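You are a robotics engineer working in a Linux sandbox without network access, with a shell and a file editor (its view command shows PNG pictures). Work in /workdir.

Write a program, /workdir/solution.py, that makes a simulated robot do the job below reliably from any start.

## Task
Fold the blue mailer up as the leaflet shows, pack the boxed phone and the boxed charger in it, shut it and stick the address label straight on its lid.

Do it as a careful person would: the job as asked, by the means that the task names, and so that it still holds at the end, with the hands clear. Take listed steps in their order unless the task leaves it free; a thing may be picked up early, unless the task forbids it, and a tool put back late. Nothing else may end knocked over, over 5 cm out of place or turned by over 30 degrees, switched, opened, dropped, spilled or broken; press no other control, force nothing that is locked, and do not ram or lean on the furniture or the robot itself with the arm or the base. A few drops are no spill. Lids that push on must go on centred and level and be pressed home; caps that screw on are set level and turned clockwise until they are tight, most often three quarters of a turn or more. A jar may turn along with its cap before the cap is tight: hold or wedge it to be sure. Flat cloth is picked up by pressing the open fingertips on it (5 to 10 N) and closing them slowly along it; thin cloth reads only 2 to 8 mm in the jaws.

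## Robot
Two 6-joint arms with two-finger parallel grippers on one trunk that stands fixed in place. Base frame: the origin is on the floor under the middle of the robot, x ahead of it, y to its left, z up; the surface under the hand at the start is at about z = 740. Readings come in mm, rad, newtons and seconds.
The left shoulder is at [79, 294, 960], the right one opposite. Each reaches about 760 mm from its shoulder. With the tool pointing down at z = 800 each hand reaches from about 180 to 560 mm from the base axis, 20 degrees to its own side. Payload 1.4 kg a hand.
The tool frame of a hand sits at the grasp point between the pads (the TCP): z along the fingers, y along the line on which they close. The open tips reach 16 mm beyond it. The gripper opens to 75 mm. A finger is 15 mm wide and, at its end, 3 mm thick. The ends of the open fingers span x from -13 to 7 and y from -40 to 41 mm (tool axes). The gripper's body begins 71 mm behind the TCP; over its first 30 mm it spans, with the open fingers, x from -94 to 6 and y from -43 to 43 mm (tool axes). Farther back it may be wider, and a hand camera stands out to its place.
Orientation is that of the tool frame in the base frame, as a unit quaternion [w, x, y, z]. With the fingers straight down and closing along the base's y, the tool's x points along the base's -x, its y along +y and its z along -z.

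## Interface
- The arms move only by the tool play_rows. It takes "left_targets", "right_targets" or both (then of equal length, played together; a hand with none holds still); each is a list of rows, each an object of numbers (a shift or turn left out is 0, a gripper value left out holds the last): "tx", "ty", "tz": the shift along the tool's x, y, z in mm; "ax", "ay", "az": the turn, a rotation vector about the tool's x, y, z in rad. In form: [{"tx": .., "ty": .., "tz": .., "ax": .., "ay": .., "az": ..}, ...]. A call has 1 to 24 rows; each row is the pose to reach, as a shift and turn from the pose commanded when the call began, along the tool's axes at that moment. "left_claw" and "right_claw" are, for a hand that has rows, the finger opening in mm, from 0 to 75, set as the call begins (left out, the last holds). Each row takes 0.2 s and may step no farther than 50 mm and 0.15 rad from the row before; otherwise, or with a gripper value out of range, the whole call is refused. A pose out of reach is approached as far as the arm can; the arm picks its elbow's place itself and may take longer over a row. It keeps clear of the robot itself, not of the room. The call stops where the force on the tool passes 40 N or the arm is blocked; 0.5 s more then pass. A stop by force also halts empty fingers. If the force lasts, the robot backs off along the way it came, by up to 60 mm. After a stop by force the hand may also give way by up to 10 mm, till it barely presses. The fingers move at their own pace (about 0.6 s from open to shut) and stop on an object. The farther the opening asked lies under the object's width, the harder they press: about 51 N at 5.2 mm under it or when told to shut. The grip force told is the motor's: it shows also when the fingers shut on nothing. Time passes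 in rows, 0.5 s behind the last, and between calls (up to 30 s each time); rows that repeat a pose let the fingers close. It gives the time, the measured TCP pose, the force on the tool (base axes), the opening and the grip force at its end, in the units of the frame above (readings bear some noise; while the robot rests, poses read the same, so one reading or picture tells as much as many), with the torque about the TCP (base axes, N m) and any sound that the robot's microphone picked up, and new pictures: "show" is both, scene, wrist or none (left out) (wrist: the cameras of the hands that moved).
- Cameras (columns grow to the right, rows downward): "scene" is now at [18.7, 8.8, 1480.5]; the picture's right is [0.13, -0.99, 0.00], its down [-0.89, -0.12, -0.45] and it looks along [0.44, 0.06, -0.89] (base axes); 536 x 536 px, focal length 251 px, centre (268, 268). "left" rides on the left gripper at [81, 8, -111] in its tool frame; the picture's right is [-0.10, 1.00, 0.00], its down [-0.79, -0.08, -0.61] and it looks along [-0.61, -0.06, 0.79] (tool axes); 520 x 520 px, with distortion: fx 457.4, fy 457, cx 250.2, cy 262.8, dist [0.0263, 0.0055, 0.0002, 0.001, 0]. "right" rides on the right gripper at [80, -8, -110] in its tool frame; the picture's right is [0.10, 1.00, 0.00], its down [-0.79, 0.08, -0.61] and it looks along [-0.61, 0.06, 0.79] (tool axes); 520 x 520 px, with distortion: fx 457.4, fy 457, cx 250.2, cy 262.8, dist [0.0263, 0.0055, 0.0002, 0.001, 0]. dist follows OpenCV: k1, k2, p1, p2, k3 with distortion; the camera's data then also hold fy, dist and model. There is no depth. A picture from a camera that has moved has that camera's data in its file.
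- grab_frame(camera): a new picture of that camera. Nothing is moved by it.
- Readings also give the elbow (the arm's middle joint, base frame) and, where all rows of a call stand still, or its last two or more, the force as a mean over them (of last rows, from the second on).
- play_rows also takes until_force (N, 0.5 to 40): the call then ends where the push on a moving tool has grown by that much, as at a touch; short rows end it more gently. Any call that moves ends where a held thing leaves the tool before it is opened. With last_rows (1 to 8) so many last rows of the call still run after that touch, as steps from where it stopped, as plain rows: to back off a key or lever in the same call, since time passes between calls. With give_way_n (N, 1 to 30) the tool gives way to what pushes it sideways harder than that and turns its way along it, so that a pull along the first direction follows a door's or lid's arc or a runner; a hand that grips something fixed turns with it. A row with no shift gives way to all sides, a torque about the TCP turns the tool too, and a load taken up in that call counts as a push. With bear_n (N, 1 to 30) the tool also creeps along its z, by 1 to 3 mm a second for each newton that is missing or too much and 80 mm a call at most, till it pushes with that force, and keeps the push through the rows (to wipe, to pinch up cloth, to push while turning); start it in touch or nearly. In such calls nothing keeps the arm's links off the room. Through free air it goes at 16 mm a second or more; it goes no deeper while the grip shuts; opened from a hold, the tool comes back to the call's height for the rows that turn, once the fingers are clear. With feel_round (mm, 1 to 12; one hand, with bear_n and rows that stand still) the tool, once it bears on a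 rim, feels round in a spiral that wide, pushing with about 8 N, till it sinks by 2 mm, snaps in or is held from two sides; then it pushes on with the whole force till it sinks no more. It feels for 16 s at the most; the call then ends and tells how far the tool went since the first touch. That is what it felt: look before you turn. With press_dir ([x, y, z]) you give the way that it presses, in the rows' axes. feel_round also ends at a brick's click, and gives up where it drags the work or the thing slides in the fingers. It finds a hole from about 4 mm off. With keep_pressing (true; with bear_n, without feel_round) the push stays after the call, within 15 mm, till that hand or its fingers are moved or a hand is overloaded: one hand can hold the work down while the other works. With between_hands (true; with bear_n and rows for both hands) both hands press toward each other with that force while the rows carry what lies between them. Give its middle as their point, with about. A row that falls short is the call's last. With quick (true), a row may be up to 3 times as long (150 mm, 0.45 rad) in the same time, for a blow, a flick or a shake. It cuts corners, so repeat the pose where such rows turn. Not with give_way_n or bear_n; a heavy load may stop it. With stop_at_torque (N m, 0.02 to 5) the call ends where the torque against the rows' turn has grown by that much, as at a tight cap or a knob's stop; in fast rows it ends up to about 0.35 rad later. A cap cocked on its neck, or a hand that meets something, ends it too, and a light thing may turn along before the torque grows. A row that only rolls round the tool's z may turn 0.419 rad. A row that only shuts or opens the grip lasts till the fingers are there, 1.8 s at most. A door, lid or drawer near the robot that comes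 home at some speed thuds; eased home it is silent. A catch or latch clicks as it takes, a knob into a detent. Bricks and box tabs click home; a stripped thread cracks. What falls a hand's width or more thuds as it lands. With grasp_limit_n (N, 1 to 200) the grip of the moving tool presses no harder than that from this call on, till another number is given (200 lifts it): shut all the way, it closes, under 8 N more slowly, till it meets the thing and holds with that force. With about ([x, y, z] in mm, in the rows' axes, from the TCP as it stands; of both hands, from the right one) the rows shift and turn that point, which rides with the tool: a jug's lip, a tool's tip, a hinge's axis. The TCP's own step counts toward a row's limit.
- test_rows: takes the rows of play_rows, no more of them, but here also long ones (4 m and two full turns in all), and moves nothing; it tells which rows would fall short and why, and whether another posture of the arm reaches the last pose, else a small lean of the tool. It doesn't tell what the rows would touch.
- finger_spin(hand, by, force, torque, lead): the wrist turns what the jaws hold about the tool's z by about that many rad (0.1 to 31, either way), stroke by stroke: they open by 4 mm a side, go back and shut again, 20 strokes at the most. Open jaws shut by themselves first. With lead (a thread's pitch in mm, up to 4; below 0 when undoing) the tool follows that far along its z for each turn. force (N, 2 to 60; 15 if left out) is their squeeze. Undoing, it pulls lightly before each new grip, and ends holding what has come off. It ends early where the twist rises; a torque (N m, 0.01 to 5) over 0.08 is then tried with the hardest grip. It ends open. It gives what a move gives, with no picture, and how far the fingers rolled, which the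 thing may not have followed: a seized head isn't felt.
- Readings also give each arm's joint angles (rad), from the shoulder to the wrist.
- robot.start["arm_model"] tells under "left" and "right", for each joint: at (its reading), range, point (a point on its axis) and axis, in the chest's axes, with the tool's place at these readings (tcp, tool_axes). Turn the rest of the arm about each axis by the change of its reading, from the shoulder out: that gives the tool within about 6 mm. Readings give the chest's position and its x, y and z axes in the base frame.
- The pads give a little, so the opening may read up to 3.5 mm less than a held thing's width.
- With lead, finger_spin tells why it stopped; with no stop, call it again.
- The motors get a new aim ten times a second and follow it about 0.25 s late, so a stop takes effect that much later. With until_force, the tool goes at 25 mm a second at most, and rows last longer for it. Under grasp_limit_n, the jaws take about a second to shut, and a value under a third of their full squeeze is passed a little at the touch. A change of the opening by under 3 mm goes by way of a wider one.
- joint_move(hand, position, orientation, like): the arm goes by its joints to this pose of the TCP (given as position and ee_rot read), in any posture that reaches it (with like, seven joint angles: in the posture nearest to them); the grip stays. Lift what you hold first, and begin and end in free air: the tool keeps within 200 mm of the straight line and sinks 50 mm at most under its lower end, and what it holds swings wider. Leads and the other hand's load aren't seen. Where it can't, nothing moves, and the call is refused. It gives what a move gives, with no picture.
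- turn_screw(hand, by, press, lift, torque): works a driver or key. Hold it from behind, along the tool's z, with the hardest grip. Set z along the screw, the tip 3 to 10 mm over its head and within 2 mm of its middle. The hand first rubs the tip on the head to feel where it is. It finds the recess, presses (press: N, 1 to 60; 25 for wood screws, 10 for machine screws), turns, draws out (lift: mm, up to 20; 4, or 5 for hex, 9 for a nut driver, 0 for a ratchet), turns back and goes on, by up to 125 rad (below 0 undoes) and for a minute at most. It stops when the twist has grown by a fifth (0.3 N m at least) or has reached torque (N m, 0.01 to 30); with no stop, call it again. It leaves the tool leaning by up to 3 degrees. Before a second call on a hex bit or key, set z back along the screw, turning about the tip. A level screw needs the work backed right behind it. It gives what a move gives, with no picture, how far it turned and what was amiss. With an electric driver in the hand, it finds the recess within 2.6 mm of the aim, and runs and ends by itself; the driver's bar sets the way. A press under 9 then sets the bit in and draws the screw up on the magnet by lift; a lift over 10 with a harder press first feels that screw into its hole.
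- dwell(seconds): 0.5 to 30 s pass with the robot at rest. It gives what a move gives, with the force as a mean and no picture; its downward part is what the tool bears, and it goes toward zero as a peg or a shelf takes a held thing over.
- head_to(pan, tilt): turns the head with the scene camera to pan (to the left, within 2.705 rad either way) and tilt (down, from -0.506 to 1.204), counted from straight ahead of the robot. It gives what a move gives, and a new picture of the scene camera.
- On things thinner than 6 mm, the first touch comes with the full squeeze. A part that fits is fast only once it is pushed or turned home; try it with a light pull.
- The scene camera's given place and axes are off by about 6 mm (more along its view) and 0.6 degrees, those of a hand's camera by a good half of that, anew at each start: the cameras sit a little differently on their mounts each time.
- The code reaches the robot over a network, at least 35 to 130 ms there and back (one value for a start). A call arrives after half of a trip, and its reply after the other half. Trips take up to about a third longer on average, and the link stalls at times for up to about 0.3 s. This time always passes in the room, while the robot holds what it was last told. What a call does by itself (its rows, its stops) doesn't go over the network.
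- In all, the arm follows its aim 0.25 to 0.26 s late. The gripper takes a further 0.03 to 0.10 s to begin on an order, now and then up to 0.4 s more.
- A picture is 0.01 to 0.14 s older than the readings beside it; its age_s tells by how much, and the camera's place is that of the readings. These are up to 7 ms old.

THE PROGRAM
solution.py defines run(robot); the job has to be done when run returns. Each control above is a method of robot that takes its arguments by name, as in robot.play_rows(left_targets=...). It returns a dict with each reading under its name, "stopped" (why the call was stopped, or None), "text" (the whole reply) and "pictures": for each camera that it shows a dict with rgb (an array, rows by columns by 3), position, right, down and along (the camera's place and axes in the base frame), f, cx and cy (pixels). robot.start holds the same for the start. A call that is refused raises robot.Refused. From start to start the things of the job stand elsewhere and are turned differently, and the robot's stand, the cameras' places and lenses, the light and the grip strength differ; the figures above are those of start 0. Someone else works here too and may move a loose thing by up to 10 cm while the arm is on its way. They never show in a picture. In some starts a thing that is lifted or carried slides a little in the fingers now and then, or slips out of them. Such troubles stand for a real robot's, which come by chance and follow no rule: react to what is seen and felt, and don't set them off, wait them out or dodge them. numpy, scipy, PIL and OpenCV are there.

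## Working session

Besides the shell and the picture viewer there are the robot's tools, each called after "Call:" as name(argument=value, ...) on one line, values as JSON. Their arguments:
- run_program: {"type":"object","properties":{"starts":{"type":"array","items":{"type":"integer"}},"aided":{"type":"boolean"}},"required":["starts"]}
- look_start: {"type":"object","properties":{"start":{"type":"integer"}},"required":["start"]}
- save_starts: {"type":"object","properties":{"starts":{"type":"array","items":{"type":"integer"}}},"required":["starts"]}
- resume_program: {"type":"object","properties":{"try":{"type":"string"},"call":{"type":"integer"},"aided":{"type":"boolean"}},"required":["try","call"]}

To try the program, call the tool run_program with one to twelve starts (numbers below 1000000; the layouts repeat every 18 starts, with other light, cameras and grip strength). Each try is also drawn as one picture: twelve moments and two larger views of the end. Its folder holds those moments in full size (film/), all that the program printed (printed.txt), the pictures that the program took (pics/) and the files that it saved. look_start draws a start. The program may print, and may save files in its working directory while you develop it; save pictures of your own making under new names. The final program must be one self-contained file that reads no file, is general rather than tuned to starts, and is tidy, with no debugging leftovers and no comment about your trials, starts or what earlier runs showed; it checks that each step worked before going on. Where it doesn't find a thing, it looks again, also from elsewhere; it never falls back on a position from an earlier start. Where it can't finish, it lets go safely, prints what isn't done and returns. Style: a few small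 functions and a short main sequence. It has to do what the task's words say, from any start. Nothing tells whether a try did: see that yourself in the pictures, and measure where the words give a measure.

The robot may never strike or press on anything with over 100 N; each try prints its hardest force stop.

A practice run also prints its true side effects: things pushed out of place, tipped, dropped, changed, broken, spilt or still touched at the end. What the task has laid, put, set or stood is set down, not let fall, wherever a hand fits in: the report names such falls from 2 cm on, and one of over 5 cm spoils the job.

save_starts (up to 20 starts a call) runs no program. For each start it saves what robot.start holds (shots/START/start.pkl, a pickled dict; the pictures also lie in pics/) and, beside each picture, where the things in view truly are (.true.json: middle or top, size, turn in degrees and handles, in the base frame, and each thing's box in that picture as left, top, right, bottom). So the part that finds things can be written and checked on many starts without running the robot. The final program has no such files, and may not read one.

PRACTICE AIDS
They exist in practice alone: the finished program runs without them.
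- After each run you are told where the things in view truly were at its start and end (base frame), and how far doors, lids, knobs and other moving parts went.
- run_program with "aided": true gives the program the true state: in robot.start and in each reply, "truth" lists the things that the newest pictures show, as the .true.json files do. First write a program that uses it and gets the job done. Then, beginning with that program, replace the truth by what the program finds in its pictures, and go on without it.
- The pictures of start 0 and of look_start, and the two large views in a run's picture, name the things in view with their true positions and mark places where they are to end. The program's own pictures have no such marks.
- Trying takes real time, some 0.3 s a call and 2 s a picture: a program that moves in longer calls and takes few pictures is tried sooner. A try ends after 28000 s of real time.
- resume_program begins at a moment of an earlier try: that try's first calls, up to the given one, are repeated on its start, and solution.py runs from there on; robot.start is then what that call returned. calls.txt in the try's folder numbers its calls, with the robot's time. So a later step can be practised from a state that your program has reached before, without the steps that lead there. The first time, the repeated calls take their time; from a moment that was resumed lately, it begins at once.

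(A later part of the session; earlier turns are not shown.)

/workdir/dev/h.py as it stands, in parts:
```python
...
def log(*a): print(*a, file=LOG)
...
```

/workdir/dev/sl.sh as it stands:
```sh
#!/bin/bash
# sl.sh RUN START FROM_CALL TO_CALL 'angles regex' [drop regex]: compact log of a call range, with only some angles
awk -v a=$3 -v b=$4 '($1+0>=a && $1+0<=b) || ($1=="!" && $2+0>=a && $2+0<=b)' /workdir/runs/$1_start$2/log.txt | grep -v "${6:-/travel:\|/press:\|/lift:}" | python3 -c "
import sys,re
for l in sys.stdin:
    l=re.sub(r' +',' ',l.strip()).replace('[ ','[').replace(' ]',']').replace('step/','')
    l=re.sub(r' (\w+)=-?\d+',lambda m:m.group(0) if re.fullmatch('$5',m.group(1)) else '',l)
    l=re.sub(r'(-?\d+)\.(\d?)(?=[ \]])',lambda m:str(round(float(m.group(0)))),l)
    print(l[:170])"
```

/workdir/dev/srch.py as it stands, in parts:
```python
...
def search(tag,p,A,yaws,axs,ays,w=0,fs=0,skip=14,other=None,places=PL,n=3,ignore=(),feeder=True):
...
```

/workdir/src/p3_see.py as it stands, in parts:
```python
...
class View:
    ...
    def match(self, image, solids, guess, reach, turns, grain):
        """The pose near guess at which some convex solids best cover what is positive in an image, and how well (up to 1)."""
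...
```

```bash
cd /workdir; grep "^===" runs/095_start{36,39,50,44,47}/log.txt | grep " 1[0-7] \|stop" | sed 's/runs.095_start//; s/.log.txt:===//; s/(call.*cpu [0-9]*)//; s/ [lr][fb]e=[0-9]*//g; s/ [lr]o=[0-9]*//g' | cut -c1-170
```

```text
36 10 fold the right wall  M[374 39 1.8] F=82 rw=8 lt=80 B=82 li=99 lw=3 Tk=-3
36 11 pack the phone  M[374 40 2.1] ri=98 rt=81 F=82 rw=8 lt=80 B=82 li=99 lw=3
36 12 pack the charger  M[371 39 1.0] ri=98 rt=81 F=82 rw=8 lt=80 B=82 li=99 lw=3
36 13 fold the left wing  M[371 39 1.0] ri=98 rt=81 F=82 rw=8 lt=80 B=82 li=99 lw=3
36 14 fold the right wing  M[371 39 0.5] ri=99 rt=81 F=82 rw=8 lt=80 B=89 li=99 lw=92
36 15 fold the tuck flap  M[371 39 0.4] ri=99 rt=81 F=82 rw=92 lt=80 B=89 li=99 lw=92
36 16 shut the lid  M[371 38 0.5] ri=99 rt=81 F=82 rw=92 lt=80 B=83 li=99 lw=92 Tk=48
36 17 stick the label on  M[371 38 0.8] ri=99 rt=81 F=82 rw=92 lt=80 B=91 li=100 Lid=91 lw=92 Tk=88
36 stop END M[264 -33 6.0] ri=104 rt=57 F=59 rw=108 lt=56 B=70 li=105 Lid=105 lw=108 Tk=54 [{'name': 'address label', 'centre': [260.0, -39.0, 809.0], 'size': [60.0, 80.0
39 10 fold the right wall  M[355 -12 -2.4] F=82 rw=6 B=82 li=96 lt=83 Tk=-3 lw=6
39 11 pack the phone  M[362 32 -0.1] ri=95 rt=84 F=83 rw=5 B=83 li=97 lt=83 lw=6
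39 12 pack the charger  M[362 32 0.0] ri=95 rt=84 F=83 rw=5 B=83 li=97 lt=83 lw=6
39 13 fold the left wing  M[362 32 0.0] ri=95 rt=84 F=83 rw=5 B=83 li=97 lt=83 lw=6
39 14 fold the right wing  M[378 31 0.1] ri=95 rt=84 F=83 rw=5 B=88 li=97 lt=83 lw=92
39 15 fold the tuck flap  M[378 31 -0.2] ri=95 rt=84 F=83 rw=92 B=89 li=97 lt=82 lw=92
39 16 shut the lid  M[379 31 0.2] ri=95 rt=84 F=83 rw=92 B=86 li=96 lt=83 Tk=48 lw=92
39 17 stick the label on  M[379 31 -0.1] ri=96 rt=84 F=83 rw=92 B=91 li=96 Lid=91 lt=84 Tk=88 lw=92
39 stop stick the label on FAILED Trouble('the hands cannot get clear, or a thing is lost') M[425 110 13.0] ri=109 rt=50 F=58 rw=94 B=72 li=109 Lid=58 lt=50 Tk=67 lw=94 [
50 0 start the front wall  M[403 11 -21.0] 
50 1 raise the back wall  M[366 17 1.0] F=20
50 2 fold the back wall  M[367 11 -0.2] F=16 B=38
50 3 lift the front wall  M[366 11 -0.1] F=16-11 B=84-11
50 4 fold the front wall  M[366 11 -0.7] F=27-11 B=63-11
50 5 fold the left front ear  M[367 11 -0.8] F=84-12-8-12 B=61 Lid=-2-8
50 6 fold the right front ear  M[375 15 1.6] F=84-8-12 B=67-8
50 7 fold the right back ear  M[375 14 1.6] F=85-8 B=67-8
50 8 fold the left back ear  M[375 14 1.6] F=79 rw=6 B=84 Tk=-3-8
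50 9 fold the left wall  M[374 13 1.8] F=76 rw=6 B=84 lw=7
50 10 fold the right wall  M[372 9 2.2] F=83 lt=83 rw=6 li=96 B=83 Tk=-3 lw=8
50 11 pack the phone  M[372 8 1.8] ri=95 F=83 rt=85 lt=83 rw=6 li=96 B=83 lw=8
50 12 pack the charger  M[371 8 3.0] ri=95 F=83 rt=85 lt=83 rw=6 li=96 B=83 lw=8
50 13 fold the left wing  M[380 7 3.0] ri=95 F=83 rt=85 lt=83 rw=6 li=96 B=83 lw=8
50 14 fold the right wing  M[380 6 3.2] ri=95 F=83 rt=85 lt=83 rw=6 li=96 B=90 lw=88
50 15 fold the tuck flap  M[380 6 3.0] ri=95 F=83 rt=85 lt=83 rw=90 li=96 B=91 lw=88
50 16 shut the lid  M[380 6 3.3] ri=95 F=84 rt=84 lt=90 rw=90 li=89 B=87 Tk=48 lw=88
50 17 stick the label on  M[380 7 3.0] ri=97 F=84 rt=83 lt=91 rw=90 li=88 B=91 Lid=91 Tk=88 lw=89
50 stop END M[379 196 -1.1] ri=114 F=75 rt=54 lt=54 rw=101 li=114 B=75 Lid=106 Tk=71 lw=89 [{'name': 'address label', 'centre': [397.0, 173.0, 803.0], 'size': [60.0, 80.0
44 10 fold the right wall  M[396 53 -10.9] lt=89 li=91 F=83 B=83 rw=10
44 11 pack the phone  M[407 96 -11.4] lt=88 li=91 F=84 B=84 rt=90 ri=90 rw=10
44 12 pack the charger  M[374 37 -2.0] lt=88 li=91 F=84 B=84 Lid=-2 rt=90 ri=90 rw=10
44 13 fold the left wing  M[374 37 -2.0] lt=88 li=91 F=84 B=84 Lid=-2 rt=90 ri=90 rw=10
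44 14 fold the right wing  M[374 37 -2.0] lt=87 li=92 F=84 B=90 lw=88 rt=90 ri=90 rw=10
44 15 fold the tuck flap  M[374 37 -2.0] lt=87 li=92 F=84 B=90 lw=88 rt=90 ri=90 rw=88
44 16 shut the lid  M[372 38 -2.8] lt=87 li=92 F=84 B=83 lw=88 rt=89 ri=90 Tk=48 rw=88
44 17 stick the label on  M[371 38 -2.8] lt=87 li=92 F=83 B=91 lw=89 Lid=91 rt=89 ri=90 Tk=88 rw=89
44 stop stick the label on FAILED Trouble('the hands cannot get clear, or a thing is lost') M[400 44 -2.7] lt=84 li=96 F=82 B=82 lw=89 Lid=100 rt=84 ri=96 Tk=78 rw=89 [{'
47 10 fold the right wall  M[405 69 -16.2] F=82 rw=12 lt=82 li=98 B=82
47 11 pack the phone  M[419 105 -17.1] ri=98 rt=82 F=82 rw=8 lt=80 li=99 B=82
47 12 pack the charger  M[370 39 0.0] ri=98 rt=82 F=82 rw=8 lt=80 li=99 B=82
47 13 fold the left wing  M[370 39 0.0] ri=98 rt=82 F=82 rw=8 lt=80 li=99 B=82
47 14 fold the right wing  M[370 38 -0.5] ri=98 rt=82 F=82 rw=8 lt=80 li=99 B=90 lw=89
47 15 fold the tuck flap  M[370 39 0.0] ri=98 rt=82 F=82 rw=90 lt=80 li=99 B=90 lw=89
47 16 shut the lid  M[370 38 -0.2] ri=98 rt=81 F=83 rw=90 lt=86 li=94 B=87 Tk=48 lw=89
47 17 stick the label on  M[370 38 0.1] ri=100 rt=80 F=83 rw=90 lt=88 li=92 B=91 Lid=91 Tk=88 lw=89
47 stop END M[402 23 -21.0] ri=100 rt=79 F=82 rw=90 lt=86 li=93 B=82 Lid=94 Tk=83 lw=89 [{'name': 'address label', 'centre': [405.0, -1.0, 809.0], 'size': [60.0, 80.0, 0.
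```

View /workdir/runs/095_start47/film.png

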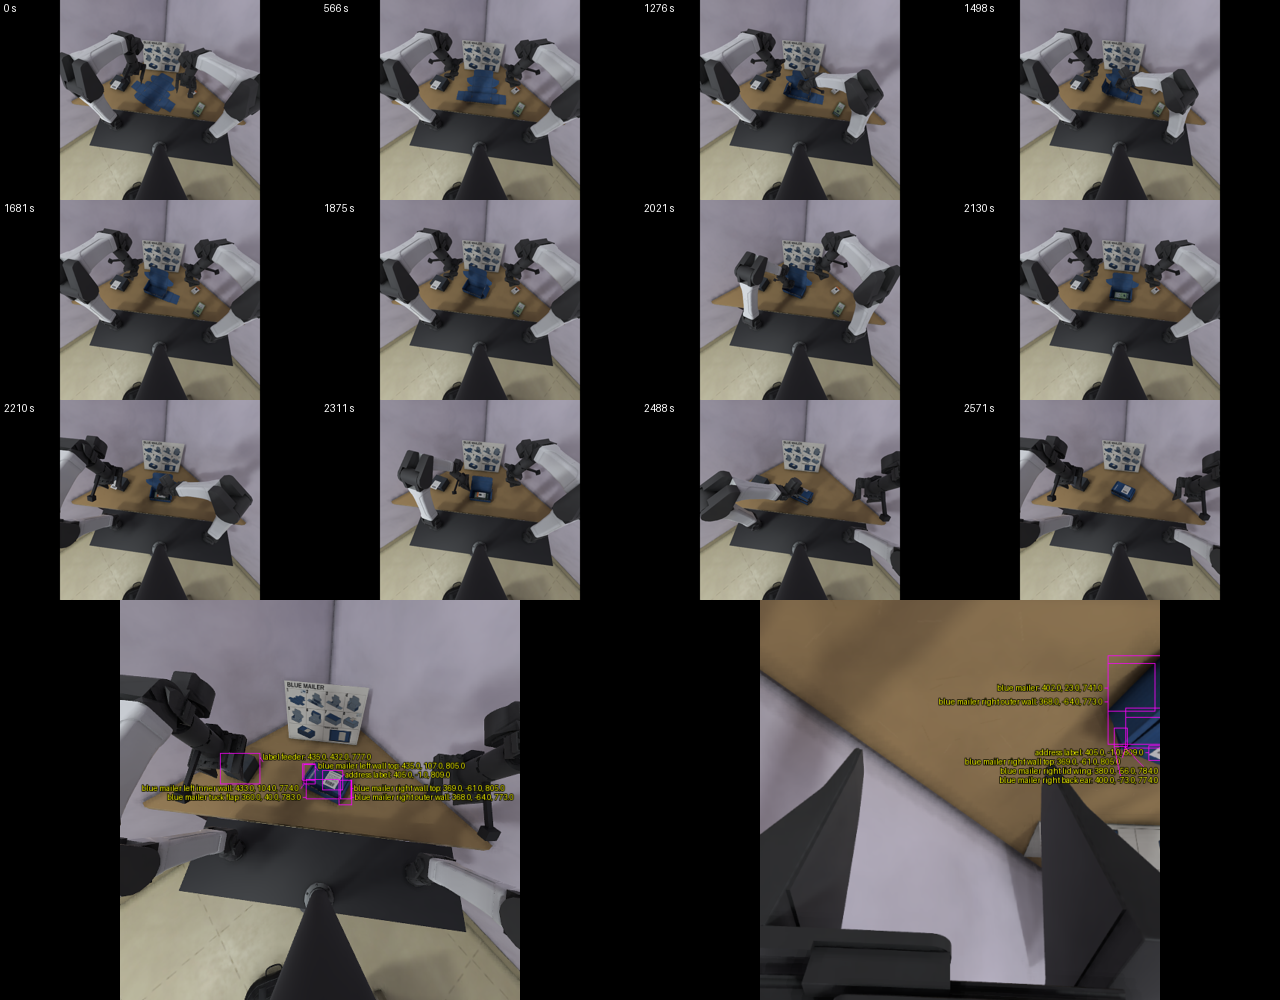

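```bash
cd /workdir; bash dev/sl.sh 095 47 1174 1262 'B|Lid|Tk' '/travel:\|find\|TRACK' | cut -c1-150; echo; bash dev/sl.sh 095 50 746 812 'B|Lid|Tk|lt' '/travel:\|find\|TRACK' | cut -c1-150
```

```text
1175 release/lift:542 l [-11 91 94] e[-1 -2 2] w0 g44 r2 | M[370 38 0] B=91 Lid=91 Tk=88
1185 slide_mailer/together:1045 l [-2 112 26] e[-2 0 -2] w0 g39 r2 | M[370 38 0] B=91 Lid=91 Tk=88
1185 slide_mailer/together:1045 r [-2 -112 25] e[-2 0 -3] w0 g43 r3 | M[370 38 0] B=91 Lid=91 Tk=88
1186 slide_mailer/together:1045 l [1 96 21] e[1 -2 -1] w0 g39 r6 | M[370 37 0] B=91 Lid=91 Tk=88
1186 slide_mailer/together:1045 r [0 -96 22] e[0 2 0] w0 g43 r6 | M[370 37 0] B=91 Lid=91 Tk=88
1187 slide_mailer/together:1045 l [29 91 20] e[-4 -1 -2] w0 g39 r6 | M[367 38 -19] B=91 Lid=91 Tk=88
1187 slide_mailer/together:1045 r [-33 -90 23] e[1 2 1] w0 g42 r5 | M[367 38 -19] B=91 Lid=91 Tk=88
1188 stick_label/slide_mailer:1059 l [30 90 20] e[-3 -2 -2] w0 g39 r4 | M[367 38 -19] B=91 Lid=91 Tk=88
1188 stick_label/slide_mailer:1059 r [-33 -91 23] e[0 1 1] w0 g43 r4 | M[367 38 -19] B=91 Lid=91 Tk=88
1189 stick_label/slide_mailer:1059 l [33 90 21] e[0 -2 -1] w0 g38 r5 | M[369 38 -20] B=91 Lid=91 Tk=88
1189 stick_label/slide_mailer:1059 r [-33 -91 23] e[0 1 1] w0 g43 r4 | M[369 38 -20] B=91 Lid=91 Tk=88
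1190 slide_mailer/together:1045 l [1 117 46] e[1 1 -1] w0 g39 r7 | M[369 38 -20] B=91 Lid=91 Tk=88
1190 slide_mailer/together:1045 r [2 -116 49] e[2 0 2] w0 g42 r3 | M[369 38 -20] B=91 Lid=91 Tk=88
1203 stick_label/take_label:1578 l [-156 386 78] e[1 -3 -2] w26 g0 r4 | M[369 38 -20] B=91 Lid=91 Tk=88
1205 stick_label/take_label:1579 l [-136 391 74] e[2 0 2] w26 g0 r6 | M[369 38 -20] B=91 Lid=91 Tk=88
1207 stick_label/take_label:1580 l [-134 390 87] e[1 0 0] w26 g0 r6 | M[369 38 -20] B=91 Lid=91 Tk=88
1208 stick_label/take_label:1582 l [-139 389 80] e[0 -1 -3] w14 g0 r4 | M[369 38 -20] B=91 Lid=91 Tk=88
1209 stick_label/take_label:1582 l [-141 389 79] e[0 -1 -1] w6 g1 r3 | M[369 38 -20] B=91 Lid=91 Tk=88
1210 stick_label/take_label:1582 l [-139 390 84] e[4 0 6] w0 g49 r4 | M[369 38 -20] B=91 Lid=91 Tk=88
1211 stick_label/take_label:1583 l [-114 392 175] e[0 0 0] w0 g49 r2 | M[369 38 -20] B=91 Lid=91 Tk=88
1217 stick_label/lay_label:1596 l [-4 -22 119] e[0 -1 1] w0 g49 r4 | M[369 38 -20] B=91 Lid=91 Tk=88
1218 stick_label/lay_label:1597 l [-15 -21 95] e[-3 0 -5] w0 g49 r4 | M[369 38 -20] B=91 Lid=91 Tk=88
1219 stick_label/lay_label:1598 l [-21 -21 75] e[-2 0 -3] w0 g49 r6 | M[368 38 -20] B=91 Lid=91 Tk=88
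1220 stick_label/lay_label:1599 l [-14 -22 78] e[3 0 0] w0 g49 r7 | M[367 39 -20] B=91 Lid=91 Tk=88
1221 stick_label/lay_label:1600 l [-20 -21 77] e[1 0 -1] w8 g0 r4 | M[363 40 -22] B=91 Lid=91 Tk=89
1222 stick_label/lay_label:1602 l [-27 -18 65] e[-3 3 0] w18 g0 r15 | M[362 40 -21] B=91 Lid=92 Tk=88
1223 stick_label/lay_label:1602 l [-32 -18 65] e[-2 3 0] w30 g0 r10 | M[362 40 -21] B=90 Lid=93 Tk=87
1224 stick_label/lay_label:1602 l [-37 -18 66] e[-1 2 0] w42 g0 r9 | M[362 40 -21] B=88 Lid=94 Tk=85
1225 lay_label/lift:542 l [-36 -18 91] e[0 1 0] w42 g0 r3 | M[362 40 -21] B=88 Lid=94 Tk=85
1226 stick_label/smooth_label:1624 l [-1 -14 82] e[-1 0 -1] w0 g43 r6 | M[362 40 -21] B=88 Lid=94 Tk=85
1228 smooth_label/press:533 l [1 -12 68] e[1 2 -1] w0 g42 r1 | M[362 40 -21] B=88 Lid=94 Tk=85
1229 smooth_label/press:534 l [-1 -12 64] e[-1 2 0] w0 g43 r9 | M[362 40 -21] B=88 Lid=94 Tk=85
1230 stick_label/smooth_label:1626 l [-20 -11 66] e[-20 3 2] w72 g0 r12 | M[369 37 -21] B=83 Lid=100 Tk=78
1231 smooth_label/lift:542 l [-22 -12 92] e[-2 -1 1] w72 g0 r4 | M[369 37 -21] B=83 Lid=96 Tk=82
1232 stick_label/smooth_label:1624 l [-1 -29 82] e[-1 -1 -1] w0 g43 r6 | M[369 37 -21] B=83 Lid=96 Tk=82
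1234 smooth_label/press:533 l [-2 -28 69] e[-2 0 -1] w0 g44 r6 | M[369 37 -21] B=83 Lid=96 Tk=82
1235 smooth_label/press:534 l [-4 -28 63] e[-4 0 -1] w0 g44 r9 | M[369 37 -21] B=83 Lid=100 Tk=79
1236 stick_label/smooth_label:1626 l [-24 -26 65] e[-24 2 2] w72 g0 r11 | M[381 32 -22] B=83 Lid=100 Tk=78
1237 smooth_label/lift:542 l [-24 -28 90] e[-1 -2 0] w72 g0 r3 | M[381 32 -22] B=83 Lid=94 Tk=83
1238 stick_label/smooth_label:1624 l [-1 2 82] e[-1 1 -2] w0 g41 r6 | M[381 32 -22] B=83 Lid=94 Tk=83
1240 smooth_label/press:533 l [0 3 68] e[0 2 -1] w0 g41 r7 | M[381 32 -22] B=83 Lid=96 Tk=81
1241 smooth_label/press:534 l [-1 3 62] e[-1 2 -1] w0 g41 r10 | M[381 32 -22] B=83 Lid=100 Tk=79
1242 stick_label/smooth_label:1626 l [-22 3 65] e[-22 2 2] w72 g0 r11 | M[392 27 -23] B=83 Lid=100 Tk=78
1243 smooth_label/lift:542 l [-22 1 90] e[0 -2 0] w72 g0 r3 | M[392 27 -23] B=83 Lid=97 Tk=81
1244 stick_label/smooth_label:1624 l [-1 -45 82] e[-1 -2 -1] w0 g29 r5 | M[392 27 -23] B=83 Lid=97 Tk=81
1246 smooth_label/press:533 l [-2 -44 69] e[-2 -1 0] w0 g28 r4 | M[392 27 -23] B=83 Lid=97 Tk=81
1247 smooth_label/press:534 l [-1 -40 61] e[-1 3 -2] w0 g29 r10 | M[392 27 -23] B=83 Lid=100 Tk=79
1248 stick_label/smooth_label:1626 l [-21 -39 64] e[-21 4 1] w71 g0 r13 | M[402 23 -21] B=82 Lid=100 Tk=78
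1249 smooth_label/lift:542 l [-22 -40 89] e[-1 -1 0] w72 g0 r3 | M[402 23 -21] B=82 Lid=94 Tk=83

747 release/lift:542 l [-10 90 98] e[0 -1 2] w0 g40 r3 | M[380 7 3] lt=91 B=91 Lid=91 Tk=88
754 stick_label/take_label:1578 l [-38 350 83] e[5 0 4] w26 g0 r3 | M[380 7 3] lt=91 B=91 Lid=91 Tk=88
756 stick_label/take_label:1579 l [-23 355 73] e[2 0 2] w26 g0 r5 | M[380 7 3] lt=91 B=91 Lid=91 Tk=88
758 stick_label/take_label:1580 l [-22 356 83] e[-1 0 -3] w26 g0 r4 | M[380 7 3] lt=91 B=91 Lid=91 Tk=88
759 stick_label/take_label:1582 l [-30 355 77] e[-4 1 -5] w14 g0 r3 | M[380 7 3] lt=91 B=91 Lid=91 Tk=88
760 stick_label/take_label:1582 l [-28 355 81] e[1 2 1] w5 g3 r4 | M[380 7 3] lt=91 B=91 Lid=91 Tk=88
761 stick_label/take_label:1582 l [-23 356 88] e[8 3 10] w0 g48 r7 | M[380 7 3] lt=91 B=91 Lid=91 Tk=88
762 stick_label/take_label:1583 l [-2 360 178] e[0 -1 3] w0 g47 r6 | M[380 7 3] lt=91 B=91 Lid=91 Tk=88
767 stick_label/lay_label:1596 l [1 -22 122] e[-1 -1 -1] w0 g48 r2 | M[381 7 3] lt=91 B=91 Lid=91 Tk=88
768 stick_label/lay_label:1597 l [-13 -21 104] e[-1 0 -1] w0 g47 r3 | M[381 7 3] lt=91 B=91 Lid=91 Tk=88
769 stick_label/lay_label:1598 l [-20 -20 78] e[-1 1 0] w0 g48 r3 | M[380 7 3] lt=91 B=91 Lid=91 Tk=88
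770 stick_label/lay_label:1599 l [-12 -19 82] e[5 2 4] w0 g48 r12 | M[380 6 3] lt=91 B=91 Lid=92 Tk=88
771 stick_label/lay_label:1600 l [-20 -20 80] e[2 1 2] w8 g0 r5 | M[380 6 3] lt=91 B=91 Lid=92 Tk=88
772 stick_label/lay_label:1602 l [-23 -21 70] e[1 0 5] w18 g2 r15 | M[382 6 4] lt=91 B=91 Lid=92 Tk=88
773 stick_label/lay_label:1602 l [-23 -22 67] e[7 -1 2] w30 g0 r10 | M[382 6 4] lt=91 B=91 Lid=92 Tk=88
774 stick_label/lay_label:1602 l [-29 -22 67] e[7 -1 2] w42 g0 r10 | M[382 6 4] lt=91 B=90 Lid=92 Tk=87
775 lay_label/lift:542 l [-28 -21 92] e[1 1 0] w42 g0 r3 | M[382 6 4] lt=91 B=90 Lid=92 Tk=87
776 stick_label/smooth_label:1624 l [-2 -13 81] e[-2 1 -2] w0 g40 r3 | M[382 6 4] lt=91 B=90 Lid=92 Tk=87
778 smooth_label/press:533 l [0 -13 68] e[0 1 -2] w0 g40 r4 | M[382 6 4] lt=91 B=90 Lid=92 Tk=87
779 smooth_label/press:534 l [-2 -14 65] e[-2 0 2] w0 g40 r11 | M[382 6 4] lt=91 B=90 Lid=92 Tk=87
780 stick_label/smooth_label:1626 l [-15 -14 66] e[-15 0 3] w72 g0 r12 | M[395 6 4] lt=91 B=84 Lid=99 Tk=80
781 smooth_label/lift:542 l [-16 -15 90] e[-1 -1 -1] w72 g0 r3 | M[395 6 4] lt=91 B=84 Lid=96 Tk=82
782 stick_label/smooth_label:1624 l [-2 -26 83] e[-2 2 0] w0 g36 r7 | M[395 6 4] lt=91 B=84 Lid=96 Tk=82
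784 smooth_label/press:533 l [-1 -28 70] e[-1 0 0] w0 g36 r9 | M[395 6 4] lt=91 B=84 Lid=96 Tk=82
785 smooth_label/press:534 l [-2 -29 64] e[-2 -1 0] w0 g36 r13 | M[395 6 4] lt=91 B=84 Lid=99 Tk=80
786 stick_label/smooth_label:1626 l [-16 -29 65] e[-16 -1 2] w71 g0 r12 | M[414 5 4] lt=91 B=84 Lid=99 Tk=79
787 smooth_label/lift:542 l [-18 -29 88] e[-1 0 -2] w72 g0 r3 | M[414 5 4] lt=91 B=84 Lid=97 Tk=82
788 stick_label/smooth_label:1624 l [-2 2 82] e[-2 0 -2] w0 g38 r8 | M[414 5 4] lt=91 B=84 Lid=97 Tk=82
790 smooth_label/press:533 l [-2 2 67] e[-2 1 -3] w0 g38 r12 | M[414 5 4] lt=91 B=84 Lid=97 Tk=81
791 smooth_label/press:534 l [-2 0 62] e[-2 -1 -1] w0 g37 r10 | M[414 5 4] lt=91 B=84 Lid=99 Tk=80
792 stick_label/smooth_label:1626 l [3 -4 64] e[3 -5 0] w72 g0 r9 | M[404 3 8] lt=82 B=82 Lid=101 Tk=77
793 smooth_label/lift:542 l [4 -4 87] e[1 0 -2] w72 g0 r2 | M[404 3 8] lt=82 B=82 Lid=90 Tk=84
794 stick_label/smooth_label:1624 l [-1 -42 83] e[-1 0 0] w0 g38 r8 | M[404 3 8] lt=82 B=82 Lid=90 Tk=84
796 smooth_label/press:533 l [-2 -42 68] e[-2 1 -1] w0 g38 r1 | M[404 3 8] lt=82 B=82 Lid=98 Tk=80
797 smooth_label/press:534 l [-3 -42 62] e[-3 1 -2] w0 g38 r12 | M[404 3 8] lt=82 B=82 Lid=101 Tk=78
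798 stick_label/smooth_label:1626 l [-9 -42 62] e[-9 1 -2] w37 g0 r11 | M[412 2 5] lt=59 B=76 Lid=106 Tk=71
799 smooth_label/lift:542 l [-11 -42 78] e[-3 0 -9] w38 g0 r5 | M[410 -0 4] t1 lt=56 B=76 Lid=107 Tk=70
! 801 ['heard: thud, thud']
```

```bash
cd /workdir; bash dev/sl.sh 095 36 600 680 'B|Lid|Tk|lt' '/travel:\|find\|TRACK\|press:\|lift:' | cut -c1-130 | head -22; echo; bash dev/sl.sh 095 39 700 760 'B|Lid|Tk|lt' '/travel:\|find\|TRACK\|press:\|lift:\|take_label' | cut -c1-130 | head -16; cat dev/sd.sh
```

```text
600 stick_label/take_label:1582 l [18 347 76] e[-4 2 -4] w7 g0 r2 | M[370 38 1] lt=80 B=91 Lid=91 Tk=88
! 601 ['stopped in row 4 (left hand): the held thing left the tool; the commanded pose is now the measured one']
602 stick_label/take_label:1582 l [19 348 78] e[-1 3 0] w0 g39 r9 | M[370 38 1] lt=80 B=91 Lid=91 Tk=88
603 stick_label/take_label:1583 l [48 345 177] e[0 0 2] w0 g40 r3 | M[370 38 1] lt=80 B=91 Lid=91 Tk=88
608 stick_label/lay_label:1596 l [-5 -22 119] e[-1 -1 0] w0 g39 r5 | M[370 38 1] lt=80 B=91 Lid=91 Tk=88
609 stick_label/lay_label:1597 l [-14 -20 97] e[-2 0 -3] w0 g39 r3 | M[370 38 1] lt=80 B=91 Lid=91 Tk=88
610 stick_label/lay_label:1598 l [-23 -21 73] e[-3 0 -5] w0 g39 r4 | M[370 38 1] lt=80 B=91 Lid=91 Tk=88
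611 stick_label/lay_label:1599 l [-18 -20 76] e[-1 1 -1] w0 g39 r10 | M[370 38 1] lt=80 B=91 Lid=91 Tk=88
612 stick_label/lay_label:1600 l [-21 -20 76] e[0 1 -1] w8 g0 r8 | M[370 38 1] lt=80 B=91 Lid=91 Tk=88
613 stick_label/lay_label:1602 l [-24 -21 64] e[0 0 0] w18 g0 r14 | M[370 38 1] lt=80 B=91 Lid=92 Tk=88
614 stick_label/lay_label:1602 l [-29 -21 64] e[1 0 -1] w30 g0 r10 | M[370 38 1] lt=80 B=90 Lid=92 Tk=87
615 stick_label/lay_label:1602 l [-33 -21 65] e[2 0 -1] w42 g0 r11 | M[370 38 1] lt=80 B=89 Lid=94 Tk=85
617 stick_label/smooth_label:1624 l [0 -17 83] e[0 -3 0] w0 g40 r6 | M[370 38 1] lt=80 B=89 Lid=94 Tk=85
621 stick_label/smooth_label:1626 l [-12 -12 63] e[-12 2 -1] w72 g0 r7 | M[388 38 1] lt=80 B=82 Lid=100 Tk=78
623 stick_label/smooth_label:1624 l [0 -29 83] e[0 -1 0] w0 g36 r5 | M[388 38 1] lt=80 B=82 Lid=91 Tk=85
627 stick_label/smooth_label:1626 l [-10 -27 62] e[-10 1 -2] w72 g0 r8 | M[403 39 2] lt=79 B=81 Lid=101 Tk=77
629 stick_label/smooth_label:1624 l [-3 2 81] e[-3 1 -2] w0 g39 r7 | M[404 39 2] lt=79 B=82 Lid=91 Tk=84
633 stick_label/smooth_label:1626 l [-20 5 62] e[-20 4 -2] w72 g0 r8 | M[421 40 1] lt=79 B=82 Lid=101 Tk=77
635 stick_label/smooth_label:1624 l [-2 -42 82] e[-2 1 -2] w0 g37 r6 | M[421 40 1] lt=79 B=82 Lid=92 Tk=83
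643 stick_label/smooth_label:1626 l [9 -42 60] e[9 0 -4] w27 g0 r9 | M[420 39 1] t8 lt=52 B=73 Lid=95 Tk=103
666 slide_mailer/together:1045 l [-1 112 25] e[-1 0 -3] w0 g39 r1 | M[469 80 11] lt=50 B=72 Lid=62 Tk=68
666 slide_mailer/together:1045 r [0 -113 28] e[0 -1 0] w0 g35 r8 | M[469 80 11] lt=50 B=72 Lid=62 Tk=68

709 stick_label/lay_label:1596 l [-5 -21 115] e[-1 0 -3] w0 g46 r2 | M[379 31 0] B=91 Lid=91 lt=84 Tk=88
710 stick_label/lay_label:1597 l [-14 -21 97] e[-2 0 -3] w0 g47 r3 | M[379 31 0] B=91 Lid=91 lt=84 Tk=88
711 stick_label/lay_label:1598 l [-20 -21 74] e[-1 0 -4] w0 g47 r2 | M[379 31 0] B=91 Lid=91 lt=84 Tk=88
712 stick_label/lay_label:1599 l [-16 -20 78] e[1 2 0] w0 g47 r9 | M[377 31 0] B=91 Lid=90 lt=84 Tk=89
713 stick_label/lay_label:1600 l [-20 -20 77] e[1 1 0] w8 g0 r7 | M[377 31 0] B=91 Lid=90 lt=84 Tk=90
714 stick_label/lay_label:1602 l [-26 -20 66] e[-2 1 1] w19 g4 r13 | M[379 32 0] B=91 Lid=92 lt=84 Tk=88
715 stick_label/lay_label:1602 l [-28 -21 65] e[2 0 0] w30 g0 r11 | M[379 32 0] B=91 Lid=92 lt=83 Tk=87
716 stick_label/lay_label:1602 l [-33 -21 65] e[3 0 0] w42 g0 r9 | M[379 32 0] B=89 Lid=94 lt=83 Tk=85
718 stick_label/smooth_label:1624 l [2 -16 82] e[2 -2 -1] w0 g37 r4 | M[379 32 0] B=89 Lid=94 lt=83 Tk=85
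722 stick_label/smooth_label:1626 l [-14 -13 64] e[-14 1 1] w72 g0 r11 | M[392 30 1] B=82 Lid=100 lt=83 Tk=78
724 stick_label/smooth_label:1624 l [2 -30 83] e[2 -2 -1] w0 g39 r1 | M[392 30 1] B=82 Lid=94 lt=83 Tk=83
728 stick_label/smooth_label:1626 l [-16 -28 63] e[-16 0 0] w71 g0 r10 | M[411 30 2] B=82 Lid=100 lt=83 Tk=78
730 stick_label/smooth_label:1624 l [0 1 81] e[0 0 -2] w0 g39 r6 | M[411 30 2] B=82 Lid=93 lt=83 Tk=84
734 stick_label/smooth_label:1626 l [-15 3 63] e[-15 2 -1] w72 g0 r9 | M[431 30 2] B=82 Lid=100 lt=83 Tk=78
736 stick_label/smooth_label:1624 l [-1 -44 83] e[-1 -1 0] w0 g39 r5 | M[431 30 2] B=82 Lid=93 lt=83 Tk=83
740 stick_label/smooth_label:1626 l [4 -46 51] e[4 -3 -12] w20 g0 r7 | M[428 29 1] t6 B=75 Lid=98 lt=55 Tk=93
#!/bin/bash
# sd.sh RUN START FROM TO: side folding log
bash /workdir/dev/sl.sh $1 $2 $3 $4 'lo|lt|li|ro|rt|ri' '/travel:\|/press:\|/lift:\|right_wall\|start_side' | sed -E 's/M\[[^]]*\]//; s/fold_side\///; s/:1[0-9]+//; s/\| +//; s/ e\[[^]]*\]//; s/stopped in row.*left the tool.*/LEFT/; s/[lr][oti]=//g' | cut -c1-90
```

```bash
cd /workdir; bash dev/sd.sh 095 37 332 425
```

```text
332 TRACK ['s', 'l'] err [3 -1 0] B:84/84 li:3/-0 lbe:79/82 (1.9s)
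356 raise_side l [-18 235 3] w0 g42 r5 20
357 raise_side l [-18 225 6] w0 g42 r6 22
358 raise_side l [-17 185 79] w0 g42 r7 17 11 42
359 raise_side l [-16 144 96] w0 g42 r4 33 14 56
360 raise_side l [-16 88 79] w0 g42 r6 64 11 91
361 raise_side l [-16 93 78] w13 g0 r2 54 11 98
362 raise_side l [-15 100 76] w26 g0 r3 42 11 102
363 raise_side l [-14 108 75] w40 g0 r4 30 9 100
364 bend_top l [-16 94 79] w40 g0 r7 41 9 102
365 bend_top l [-17 95 70] w40 g0 r7 36 9 114
366 bend_top l [-17 100 65] w40 g0 r11 30 9 115
367 bend_top l [-21 103 53] w40 g0 r4 22 8 129
368 fold_side l [-23 100 24] w40 g0 r6 12 11 155
369 fold_side l [-20 87 26] w24 g0 r5 20 11 155
370 seat_wall l [-20 88 24] w22 g0 r4 20 12 155
371 seat_wall l [-22 89 35] w8 g0 r3 21 88
372 seat_wall l [-23 89 35] w14 g0 r1 21 88
373 seat_wall l [-23 91 35] w2 g30 r2 21 88
374 seat_wall l [-23 90 35] w14 g0 r3 21 88
375 seat_wall l [-24 90 35] w2 g27 r2 21 88
376 seat_wall l [-23 90 35] w14 g0 r3 21 88
377 seat_wall l [-24 90 35] w2 g27 r1 21 88
378 seat_wall l [-24 90 35] w14 g0 r2 21 88
379 seat_wall l [-24 90 35] w2 g27 r1 21 88
380 seat_wall l [-15 93 18] w3 g16 r22 21 88
381 seat_wall l [-13 92 20] w2 g14 r6 21 88
382 seat_wall l [-28 90 31] w14 g0 r3 21 88
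383 seat_wall l [-28 91 32] w2 g19 r1 21 88
384 seat_wall l [-21 93 22] w3 g19 r27 21 88
385 seat_wall l [-20 93 24] w2 g19 r8 21 88
386 seat_wall l [-28 91 30] w14 g1 r4 21 88
387 seat_wall l [-28 91 32] w3 g18 r2 21 88
388 seat_wall l [-22 93 16] w3 g15 r22 21 88
389 seat_wall l [-20 92 17] w3 g14 r3 21 88
390 seat_wall l [-26 91 31] w14 g0 r3 21 88
391 seat_wall l [-26 91 32] w3 g18 r1 21 88
392 seat_wall l [-20 93 22] w3 g18 r25 21 88
393 seat_wall l [-20 92 23] w3 g18 r6 21 88
394 seat_wall l [-26 91 31] w14 g0 r2 21 88
395 seat_wall l [-26 91 33] w3 g24 r2 21 88
396 seat_wall l [-20 93 22] w3 g20 r26 21 88
397 seat_wall l [-18 92 24] w3 g20 r7 21 88
398 seat_wall l [-27 91 31] w14 g0 r4 21 88
399 seat_wall l [-27 91 32] w3 g14 r2 21 88
400 seat_wall l [-21 93 17] w3 g16 r21 21 88
401 seat_wall l [-20 92 18] w3 g14 r5 21 88
402 seat_wall l [-27 90 32] w14 g0 r3 21 88
403 seat_wall l [-27 91 32] w3 g18 r2 21 88
404 seat_wall l [-21 93 20] w3 g18 r26 21 88
405 seat_wall l [-20 92 22] w3 g18 r7 21 88
406 seat_wall l [-19 92 23] w22 g0 r2 21 88
407 seat_wall l [-35 89 80] w22 g0 r3 21 88
412 TRACK ['s', 'l'] err [3 0 0] F:84/83 lfe:80/83 lo/21 lt:40/1 B:79/80 li:55/88 (4.2s)
422 raise_side l [-16 234 4] w0 g37 r3 20 88
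423 raise_side l [-17 208 7] w0 g37 r4 20 88
424 raise_side l [-19 180 80] w0 g37 r4 20 88
425 raise_side l [-19 139 96] w0 g37 r3 20 88
```

```bash
cd /workdir; cat > dev/sides.py <<'EOF'
import sys,re,glob
# sides.py RUN [starts]: each side attempt in one line: step letter + outer/top/inner
for d in sorted(glob.glob(f'/workdir/runs/{sys.argv[1]}_start*')):
    if len(sys.argv)>2 and d.split('start')[-1] not in sys.argv[2:]: continue
    out=[];prev=None;n=0
    for l in open(d+'/log.txt'):
        m=re.match(r'\s*(\d+) (\S+)\s+([lr]) \[(.*?)\] e\[(.*?)\] w(\d+) g(-?\d+)',l)
        if 'click' in l and out: out.append('CLICK')
        if 'TROUBLE' in l and out: out.append('TROUBLE')
        if ('TRACK' in l or l.startswith('===')) and out and prev in ('seat_wall','x'):
            print(d.split('start')[-1],' '.join(out)); out=[];prev=None
        if not m: continue
        f=m[2].split('/')[-1].split(':')[0]
        if f not in ('start_side','raise_side','bend_top','fold_side','seat_wall'): continue
        h=m[3]; a=[int((re.search(rf' {h}{k}=(-?\d+)',l) or [0,0])[1]) for k in 'oti']
        if not out: out.append(f'{h}@{m[1]}')
        if f!=prev: out.append(f[0].upper()+':' if f!='seat_wall' else 'Z:'); n=0
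        n+=1; prev=f; t='%d/%d/%d'%tuple(a)
        if f=='start_side' and max(a)<3: continue
        if f=='seat_wall' and n>2: continue
        if out[-1]!=t: out.append(t)
    if out: print(d.split('start')[-1],' '.join(out))
EOF
python3 dev/sides.py 095 | awk '{k=$1 substr($2,1,1); c[k]++; if (c[k]<=1) print}'
```

```text
36 l@287 S: 0/14/41 0/0/17 R: 0/0/17 19/12/35 43/14/39 90/5/20 92/7/22 92/7/24 91/8/25 B: 93/15/32 93/27/35 93/36/35 93/48/35 92/61/33 92/72/32 92/78/32 91/80/41 92/80/52 91/80/62 F: 88/80/72 89/80/82 Z: 89/78/89 90/68/112 CLICK
36 r@356 S: 0/14/37 0/0/14 R: 0/0/14 0/0/15 22/13/32 44/14/35 90/6/18 91/7/20 91/6/20 B: 92/14/26 92/23/31 92/36/31 92/42/31 92/61/29 92/80/28 87/83/33 87/83/41 88/85/54 F: 88/86/63 89/86/75 Z: 89/83/80 90/70/110 CLICK
37 l@344 S: 0/13/42 0/0/20 R: 0/0/20 0/0/22 17/11/42 33/14/56 64/11/91 54/11/98 42/11/102 30/9/100 B: 41/9/102 36/9/114 30/9/115 22/8/129 F: 12/11/155 20/11/155 Z: 20/12/155 21/0/88
39 l@340 S: 0/13/39 0/0/15 R: 0/0/15 0/0/14 21/12/36 44/13/39 91/5/20 92/5/22 92/6/24 B: 92/13/30 92/25/35 92/38/35 92/47/34 92/58/33 92/73/32 87/80/34 87/79/48 F: 88/85/61 89/84/77 Z: 89/84/80 90/69/111 CLICK
39 r@450 S: 0/14/33 0/0/12 R: 0/0/12 0/0/11 22/13/32 48/11/30 90/4/17 91/4/17 91/4/18 B: 92/13/23 92/20/27 92/31/27 92/39/27 92/44/27 92/53/26 92/68/25 92/82/25 92/82/26 92/82/29 89/88/63 F: 88/86/63 89/87/74 Z: 89/86/78 90/70/110 CLICK
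42 l@418 S: 0/13/36 0/0/13 R: 0/0/13 18/11/30 28/15/55 9/0/51 B: 9/0/51 F: 9/0/51 Z: 9/0/51
44 l@508 S: 0/14/34 0/0/12 R: 0/0/12 0/0/11 21/13/33 52/10/26 91/3/15 92/3/15 92/4/15 B: 93/6/15 94/9/15 94/10/15 98/7/15 103/7/15 106/12/15 108/12/15 110/12/15 112/11/15 114/8/15 108/0/14 F: 108/0/14 109/0/14 Z: 109/3/14 103/2/14
44 r@778 S: TROUBLE 0/17/37 0/2/14 R: 0/2/14 0/0/13 21/14/33 42/16/36 90/8/18 91/9/20 91/9/21 91/10/22 B: 91/17/28 92/25/30 92/35/30 92/43/30 92/52/30 92/62/29 91/78/28 90/89/31 90/90/37 F: 90/90/56 90/90/70 Z: 90/90/73 90/68/112 CLICK
45 l@380 S: 0/-2/3 0/13/51 0/0/22 R: 0/0/22 16/10/46 32/14/59 68/11/88 58/10/92 52/10/96 51/9/96 B: 56/10/106 55/10/107 54/10/107 F: 59/11/107 65/11/106 Z: 64/11/106 66/11/106 TROUBLE
47 l@458 S: 0/14/35 0/0/12 R: 0/0/12 23/13/33 51/10/28 90/3/16 91/3/16 90/2/16 91/2/16 B: 91/7/16 92/8/16 92/10/16 93/14/16 94/15/16 94/24/16 94/49/16 93/81/12 93/85/7 93/86/4 TROUBLE F: 91/78/6 R: 39/45/6 40/45/6 48/50/8 83/78/14 76/87/16 70/88/17 52/93/16 B: 49/102/10 49/104/8 49/105/7 49/106/6 49/107/6 49/107/5 49/108/5 48/108/5 TROUBLE F: 59/92/22 37/64/8 54/43/0 55/60/7 70/48/4 Z: 71/47/0 88/21/-15 TROUBLE
47 r@842 S: 0/14/39 0/0/16 R: 0/0/16 0/0/13 18/13/38 38/14/44 90/3/21 91/4/21 91/3/21 90/2/21 B: 92/6/21 93/7/21 93/10/21 94/11/21 96/12/21 96/13/21 96/15/21 97/15/21 F: 97/81/8 96/81/8 Z: 96/81/8 94/78/15
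49 l@393 S: 0/14/28 0/0/8 R: 0/0/9 22/12/25 31/29/36 33/83/36 23/86/35 13/87/34 9/82/31 B: 16/90/31 5/100/32 F: 0/134/32 2/136/32 Z: 2/137/31 7/129/29
50 l@443 S: 0/14/33 0/0/12 R: 0/0/12 0/0/11 21/13/32 47/10/28 90/3/15 90/2/15 90/3/15 90/2/15 B: 92/10/18 93/17/24 93/29/24 93/43/24 93/51/23 93/75/22 93/79/19 93/80/18 F: 88/79/70 89/79/81 Z: 89/78/86 90/69/111 CLICK
50 r@507 S: 0/15/34 0/0/13 R: 0/0/13 0/0/12 20/14/33 45/12/35 90/3/17 91/4/18 91/5/19 91/4/19 B: 92/10/22 92/16/30 92/32/30 92/42/30 92/55/29 92/72/28 92/82/27 87/82/41 88/89/60 F: 88/87/63 89/87/74 Z: 89/85/78 90/69/111 CLICK
52 l@380 S: 0/14/35 0/0/13 R: 0/0/13 0/0/12 20/13/34 42/13/37 91/4/18 90/4/19 91/4/19 B: 93/11/25 93/23/32 93/38/32 93/48/32 92/66/30 92/77/31 92/78/32 92/79/37 92/79/42 92/79/57 F: 88/78/72 89/78/83 Z: 89/77/88 90/69/111 CLICK
52 r@468 S: 0/15/32 0/0/11 R: 0/0/11 0/0/9 17/15/34 31/15/55 57/14/96 48/13/100 40/12/100 28/11/99 B: 35/11/107 26/11/118 6/10/129 F: 0/10/148 0/9/150 Z: 0/9/150 10/9/86
```

```bash
cd /workdir; f(){ echo "== $1"; bash dev/sl.sh 095 $1 $2 $3 "${4}o|${4}t|${4}i|F|B" '/travel:\|/press:\|/lift:\|right_wall\|start_side\|seat_wall' | grep "bend_top\|raise_side\|!" | sed -E 's/fold_side\///; s/:1[0-9]+//; s/\| +//; s/ w[0-9]+ g[0-9]+//; s/bend_top . //; s/raise_side . /R/' | tail -n +4| cut -c1-110; }; f 36 285 320 l; f 44 505 540 l; f 47 458 490 l
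```

```text
== 36
302 R[-16 142 96] e[0 0 -2] r4 M[374 38 2] F=83 lo=43 lt=14 B=84 li=39
303 R[-15 93 78] e[1 -2 1] r6 M[374 38 2] F=82 lo=90 lt=5 B=81 li=20
304 R[-16 97 77] e[0 -4 2] r3 M[374 38 2] F=82 lo=92 lt=7 B=81 li=22
305 R[-15 103 77] e[1 -4 4] r2 M[374 38 2] F=82 lo=92 lt=7 B=80 li=24
306 R[-14 108 76] e[2 -6 5] r3 M[374 38 2] F=82 lo=91 lt=8 B=80 li=25
307 [-15 102 74] e[1 -6 2] r8 M[374 38 2] F=82 lo=93 lt=15 B=80 li=32
308 [-16 99 72] e[0 -4 2] r9 M[374 38 2] F=82 lo=93 lt=27 B=80 li=35
309 [-16 98 70] e[0 -4 2] r8 M[374 38 2] F=82 lo=93 lt=36 B=80 li=35
310 [-16 97 67] e[0 -4 1] r10 M[374 38 2] F=82 lo=93 lt=48 B=80 li=35
311 [-16 97 64] e[0 -3 0] r8 M[374 38 2] F=82 lo=92 lt=61 B=80 li=33
312 [-16 96 62] e[0 -3 0] r7 M[374 38 2] F=81 lo=92 lt=72 B=80 li=32
313 [-16 97 60] e[0 -2 1] r8 M[374 38 2] F=81 lo=92 lt=78 B=80 li=32
314 [-14 97 56] e[2 -2 -2] r9 M[374 38 2] F=81 lo=91 lt=80 B=80 li=41
315 [-14 98 53] e[2 -1 -2] r11 M[374 38 2] F=81 lo=92 lt=80 B=80 li=52
316 [-14 98 51] e[2 -2 -2] r10 M[374 38 2] F=81 lo=91 lt=80 B=81 li=62
== 44
517 R[-7 141 94] e[9 -1 -4] r3 M[370 31 0] lt=10 lo=52 li=26 F=83 B=83
518 R[-10 94 74] e[6 -1 -3] r10 M[370 31 0] lt=3 lo=91 li=15 F=81 B=83
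519 R[-12 100 71] e[4 -1 -4] r3 M[370 31 0] lt=3 lo=92 li=15 F=81 B=83
520 R[-11 108 70] e[5 0 -3] r3 M[370 31 0] lt=4 lo=92 li=15 F=81 B=83
521 R[-11 113 67] e[5 -1 -4] r2 M[370 31 0] lt=4 lo=92 li=15 F=81 B=83
522 [-10 111 69] e[6 3 -5] r8 M[370 31 0] lt=6 lo=93 li=15 F=81 B=82
523 [-10 109 68] e[6 1 -5] r12 M[370 31 0] lt=9 lo=94 li=15 F=81 B=82
524 [-11 108 67] e[5 3 -4] r18 M[370 31 0] lt=10 lo=94 li=15 F=81 B=82
525 [-11 104 66] e[5 1 -3] r13 M[370 31 0] lt=7 lo=98 li=15 F=76 B=76
526 [-12 99 64] e[4 -2 -2] r11 M[370 31 0] lt=7 lo=103 li=15 F=72 B=72
527 [-12 96 60] e[4 -3 -2] r20 M[370 31 0] lt=12 lo=106 li=15 F=69 B=69
528 [-11 94 59] e[5 -4 0] r21 M[370 31 0] lt=12 lo=108 li=15 F=66 B=66
529 [-10 94 58] e[6 -4 0] r22 M[370 31 0] lt=12 lo=110 li=15 F=63 B=62
530 [-11 92 56] e[5 -6 0] r22 M[370 31 0] lt=11 lo=112 li=15 F=60 B=60
531 [-13 91 54] e[3 -8 -1] r23 M[370 31 0] lt=8 lo=114 li=15 F=57 B=56
532 [-13 106 41] e[3 7 -13] r5 M[370 31 0] lo=108 li=14 F=57 B=55
== 47
467 R[-12 142 96] e[4 0 -2] r5 M[375 31 -4] F=87 lo=51 lt=10 li=28 B=84
468 R[-11 97 75] e[5 2 -2] r7 M[375 31 -4] F=86 lo=90 lt=3 li=16 B=84
469 R[-12 102 72] e[4 1 -3] r3 M[375 31 -4] F=86 lo=91 lt=3 li=16 B=84
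470 R[-12 109 70] e[4 2 -3] r3 M[375 31 -4] F=86 lo=90 lt=2 li=16 B=84
471 R[-12 115 68] e[4 1 -3] r2 M[375 31 -4] F=85 lo=91 lt=2 li=16 B=83
472 [-12 114 70] e[4 5 -4] r8 M[375 31 -4] F=85 lo=91 lt=7 li=16 B=83
473 [-12 113 69] e[4 4 -4] r9 M[375 31 -4] F=85 lo=92 lt=8 li=16 B=83
474 [-12 112 70] e[4 4 -4] r8 M[375 31 -4] F=85 lo=92 lt=8 li=16 B=83
475 [-13 111 69] e[3 2 -4] r10 M[375 31 -3] F=85 lo=92 lt=10 li=16 B=83
476 [-14 109 68] e[2 2 -4] r14 M[375 30 -3] F=85 lo=93 lt=14 li=16 B=83
477 [-14 108 68] e[2 3 -3] r16 M[375 30 -3] F=85 lo=94 lt=15 li=16 B=83
478 [-14 107 67] e[2 3 -4] r18 M[375 30 -3] F=85 lo=94 lt=24 li=16 B=83
479 [-14 105 65] e[2 3 -4] r17 M[375 30 -3] F=85 lo=94 lt=49 li=16 B=83
480 [-14 105 62] e[2 4 -4] r18 M[375 30 -3] F=85 lo=93 lt=81 li=12 B=83
481 [-15 107 58] e[1 8 -3] r25 M[375 30 -3] F=85 lo=93 lt=85 li=7 B=83
482 [-15 110 55] e[1 11 0] r29 M[375 30 -3] F=85 lo=93 lt=86 li=4 B=83
! 483 ['stopped in row 7 (left hand): the force on the tool passed its limit at 41 N (the readings are from af
! 484 ['stopped in row 2 (left hand): the force on the tool passed its limit at 43 N (the readings are from af
```

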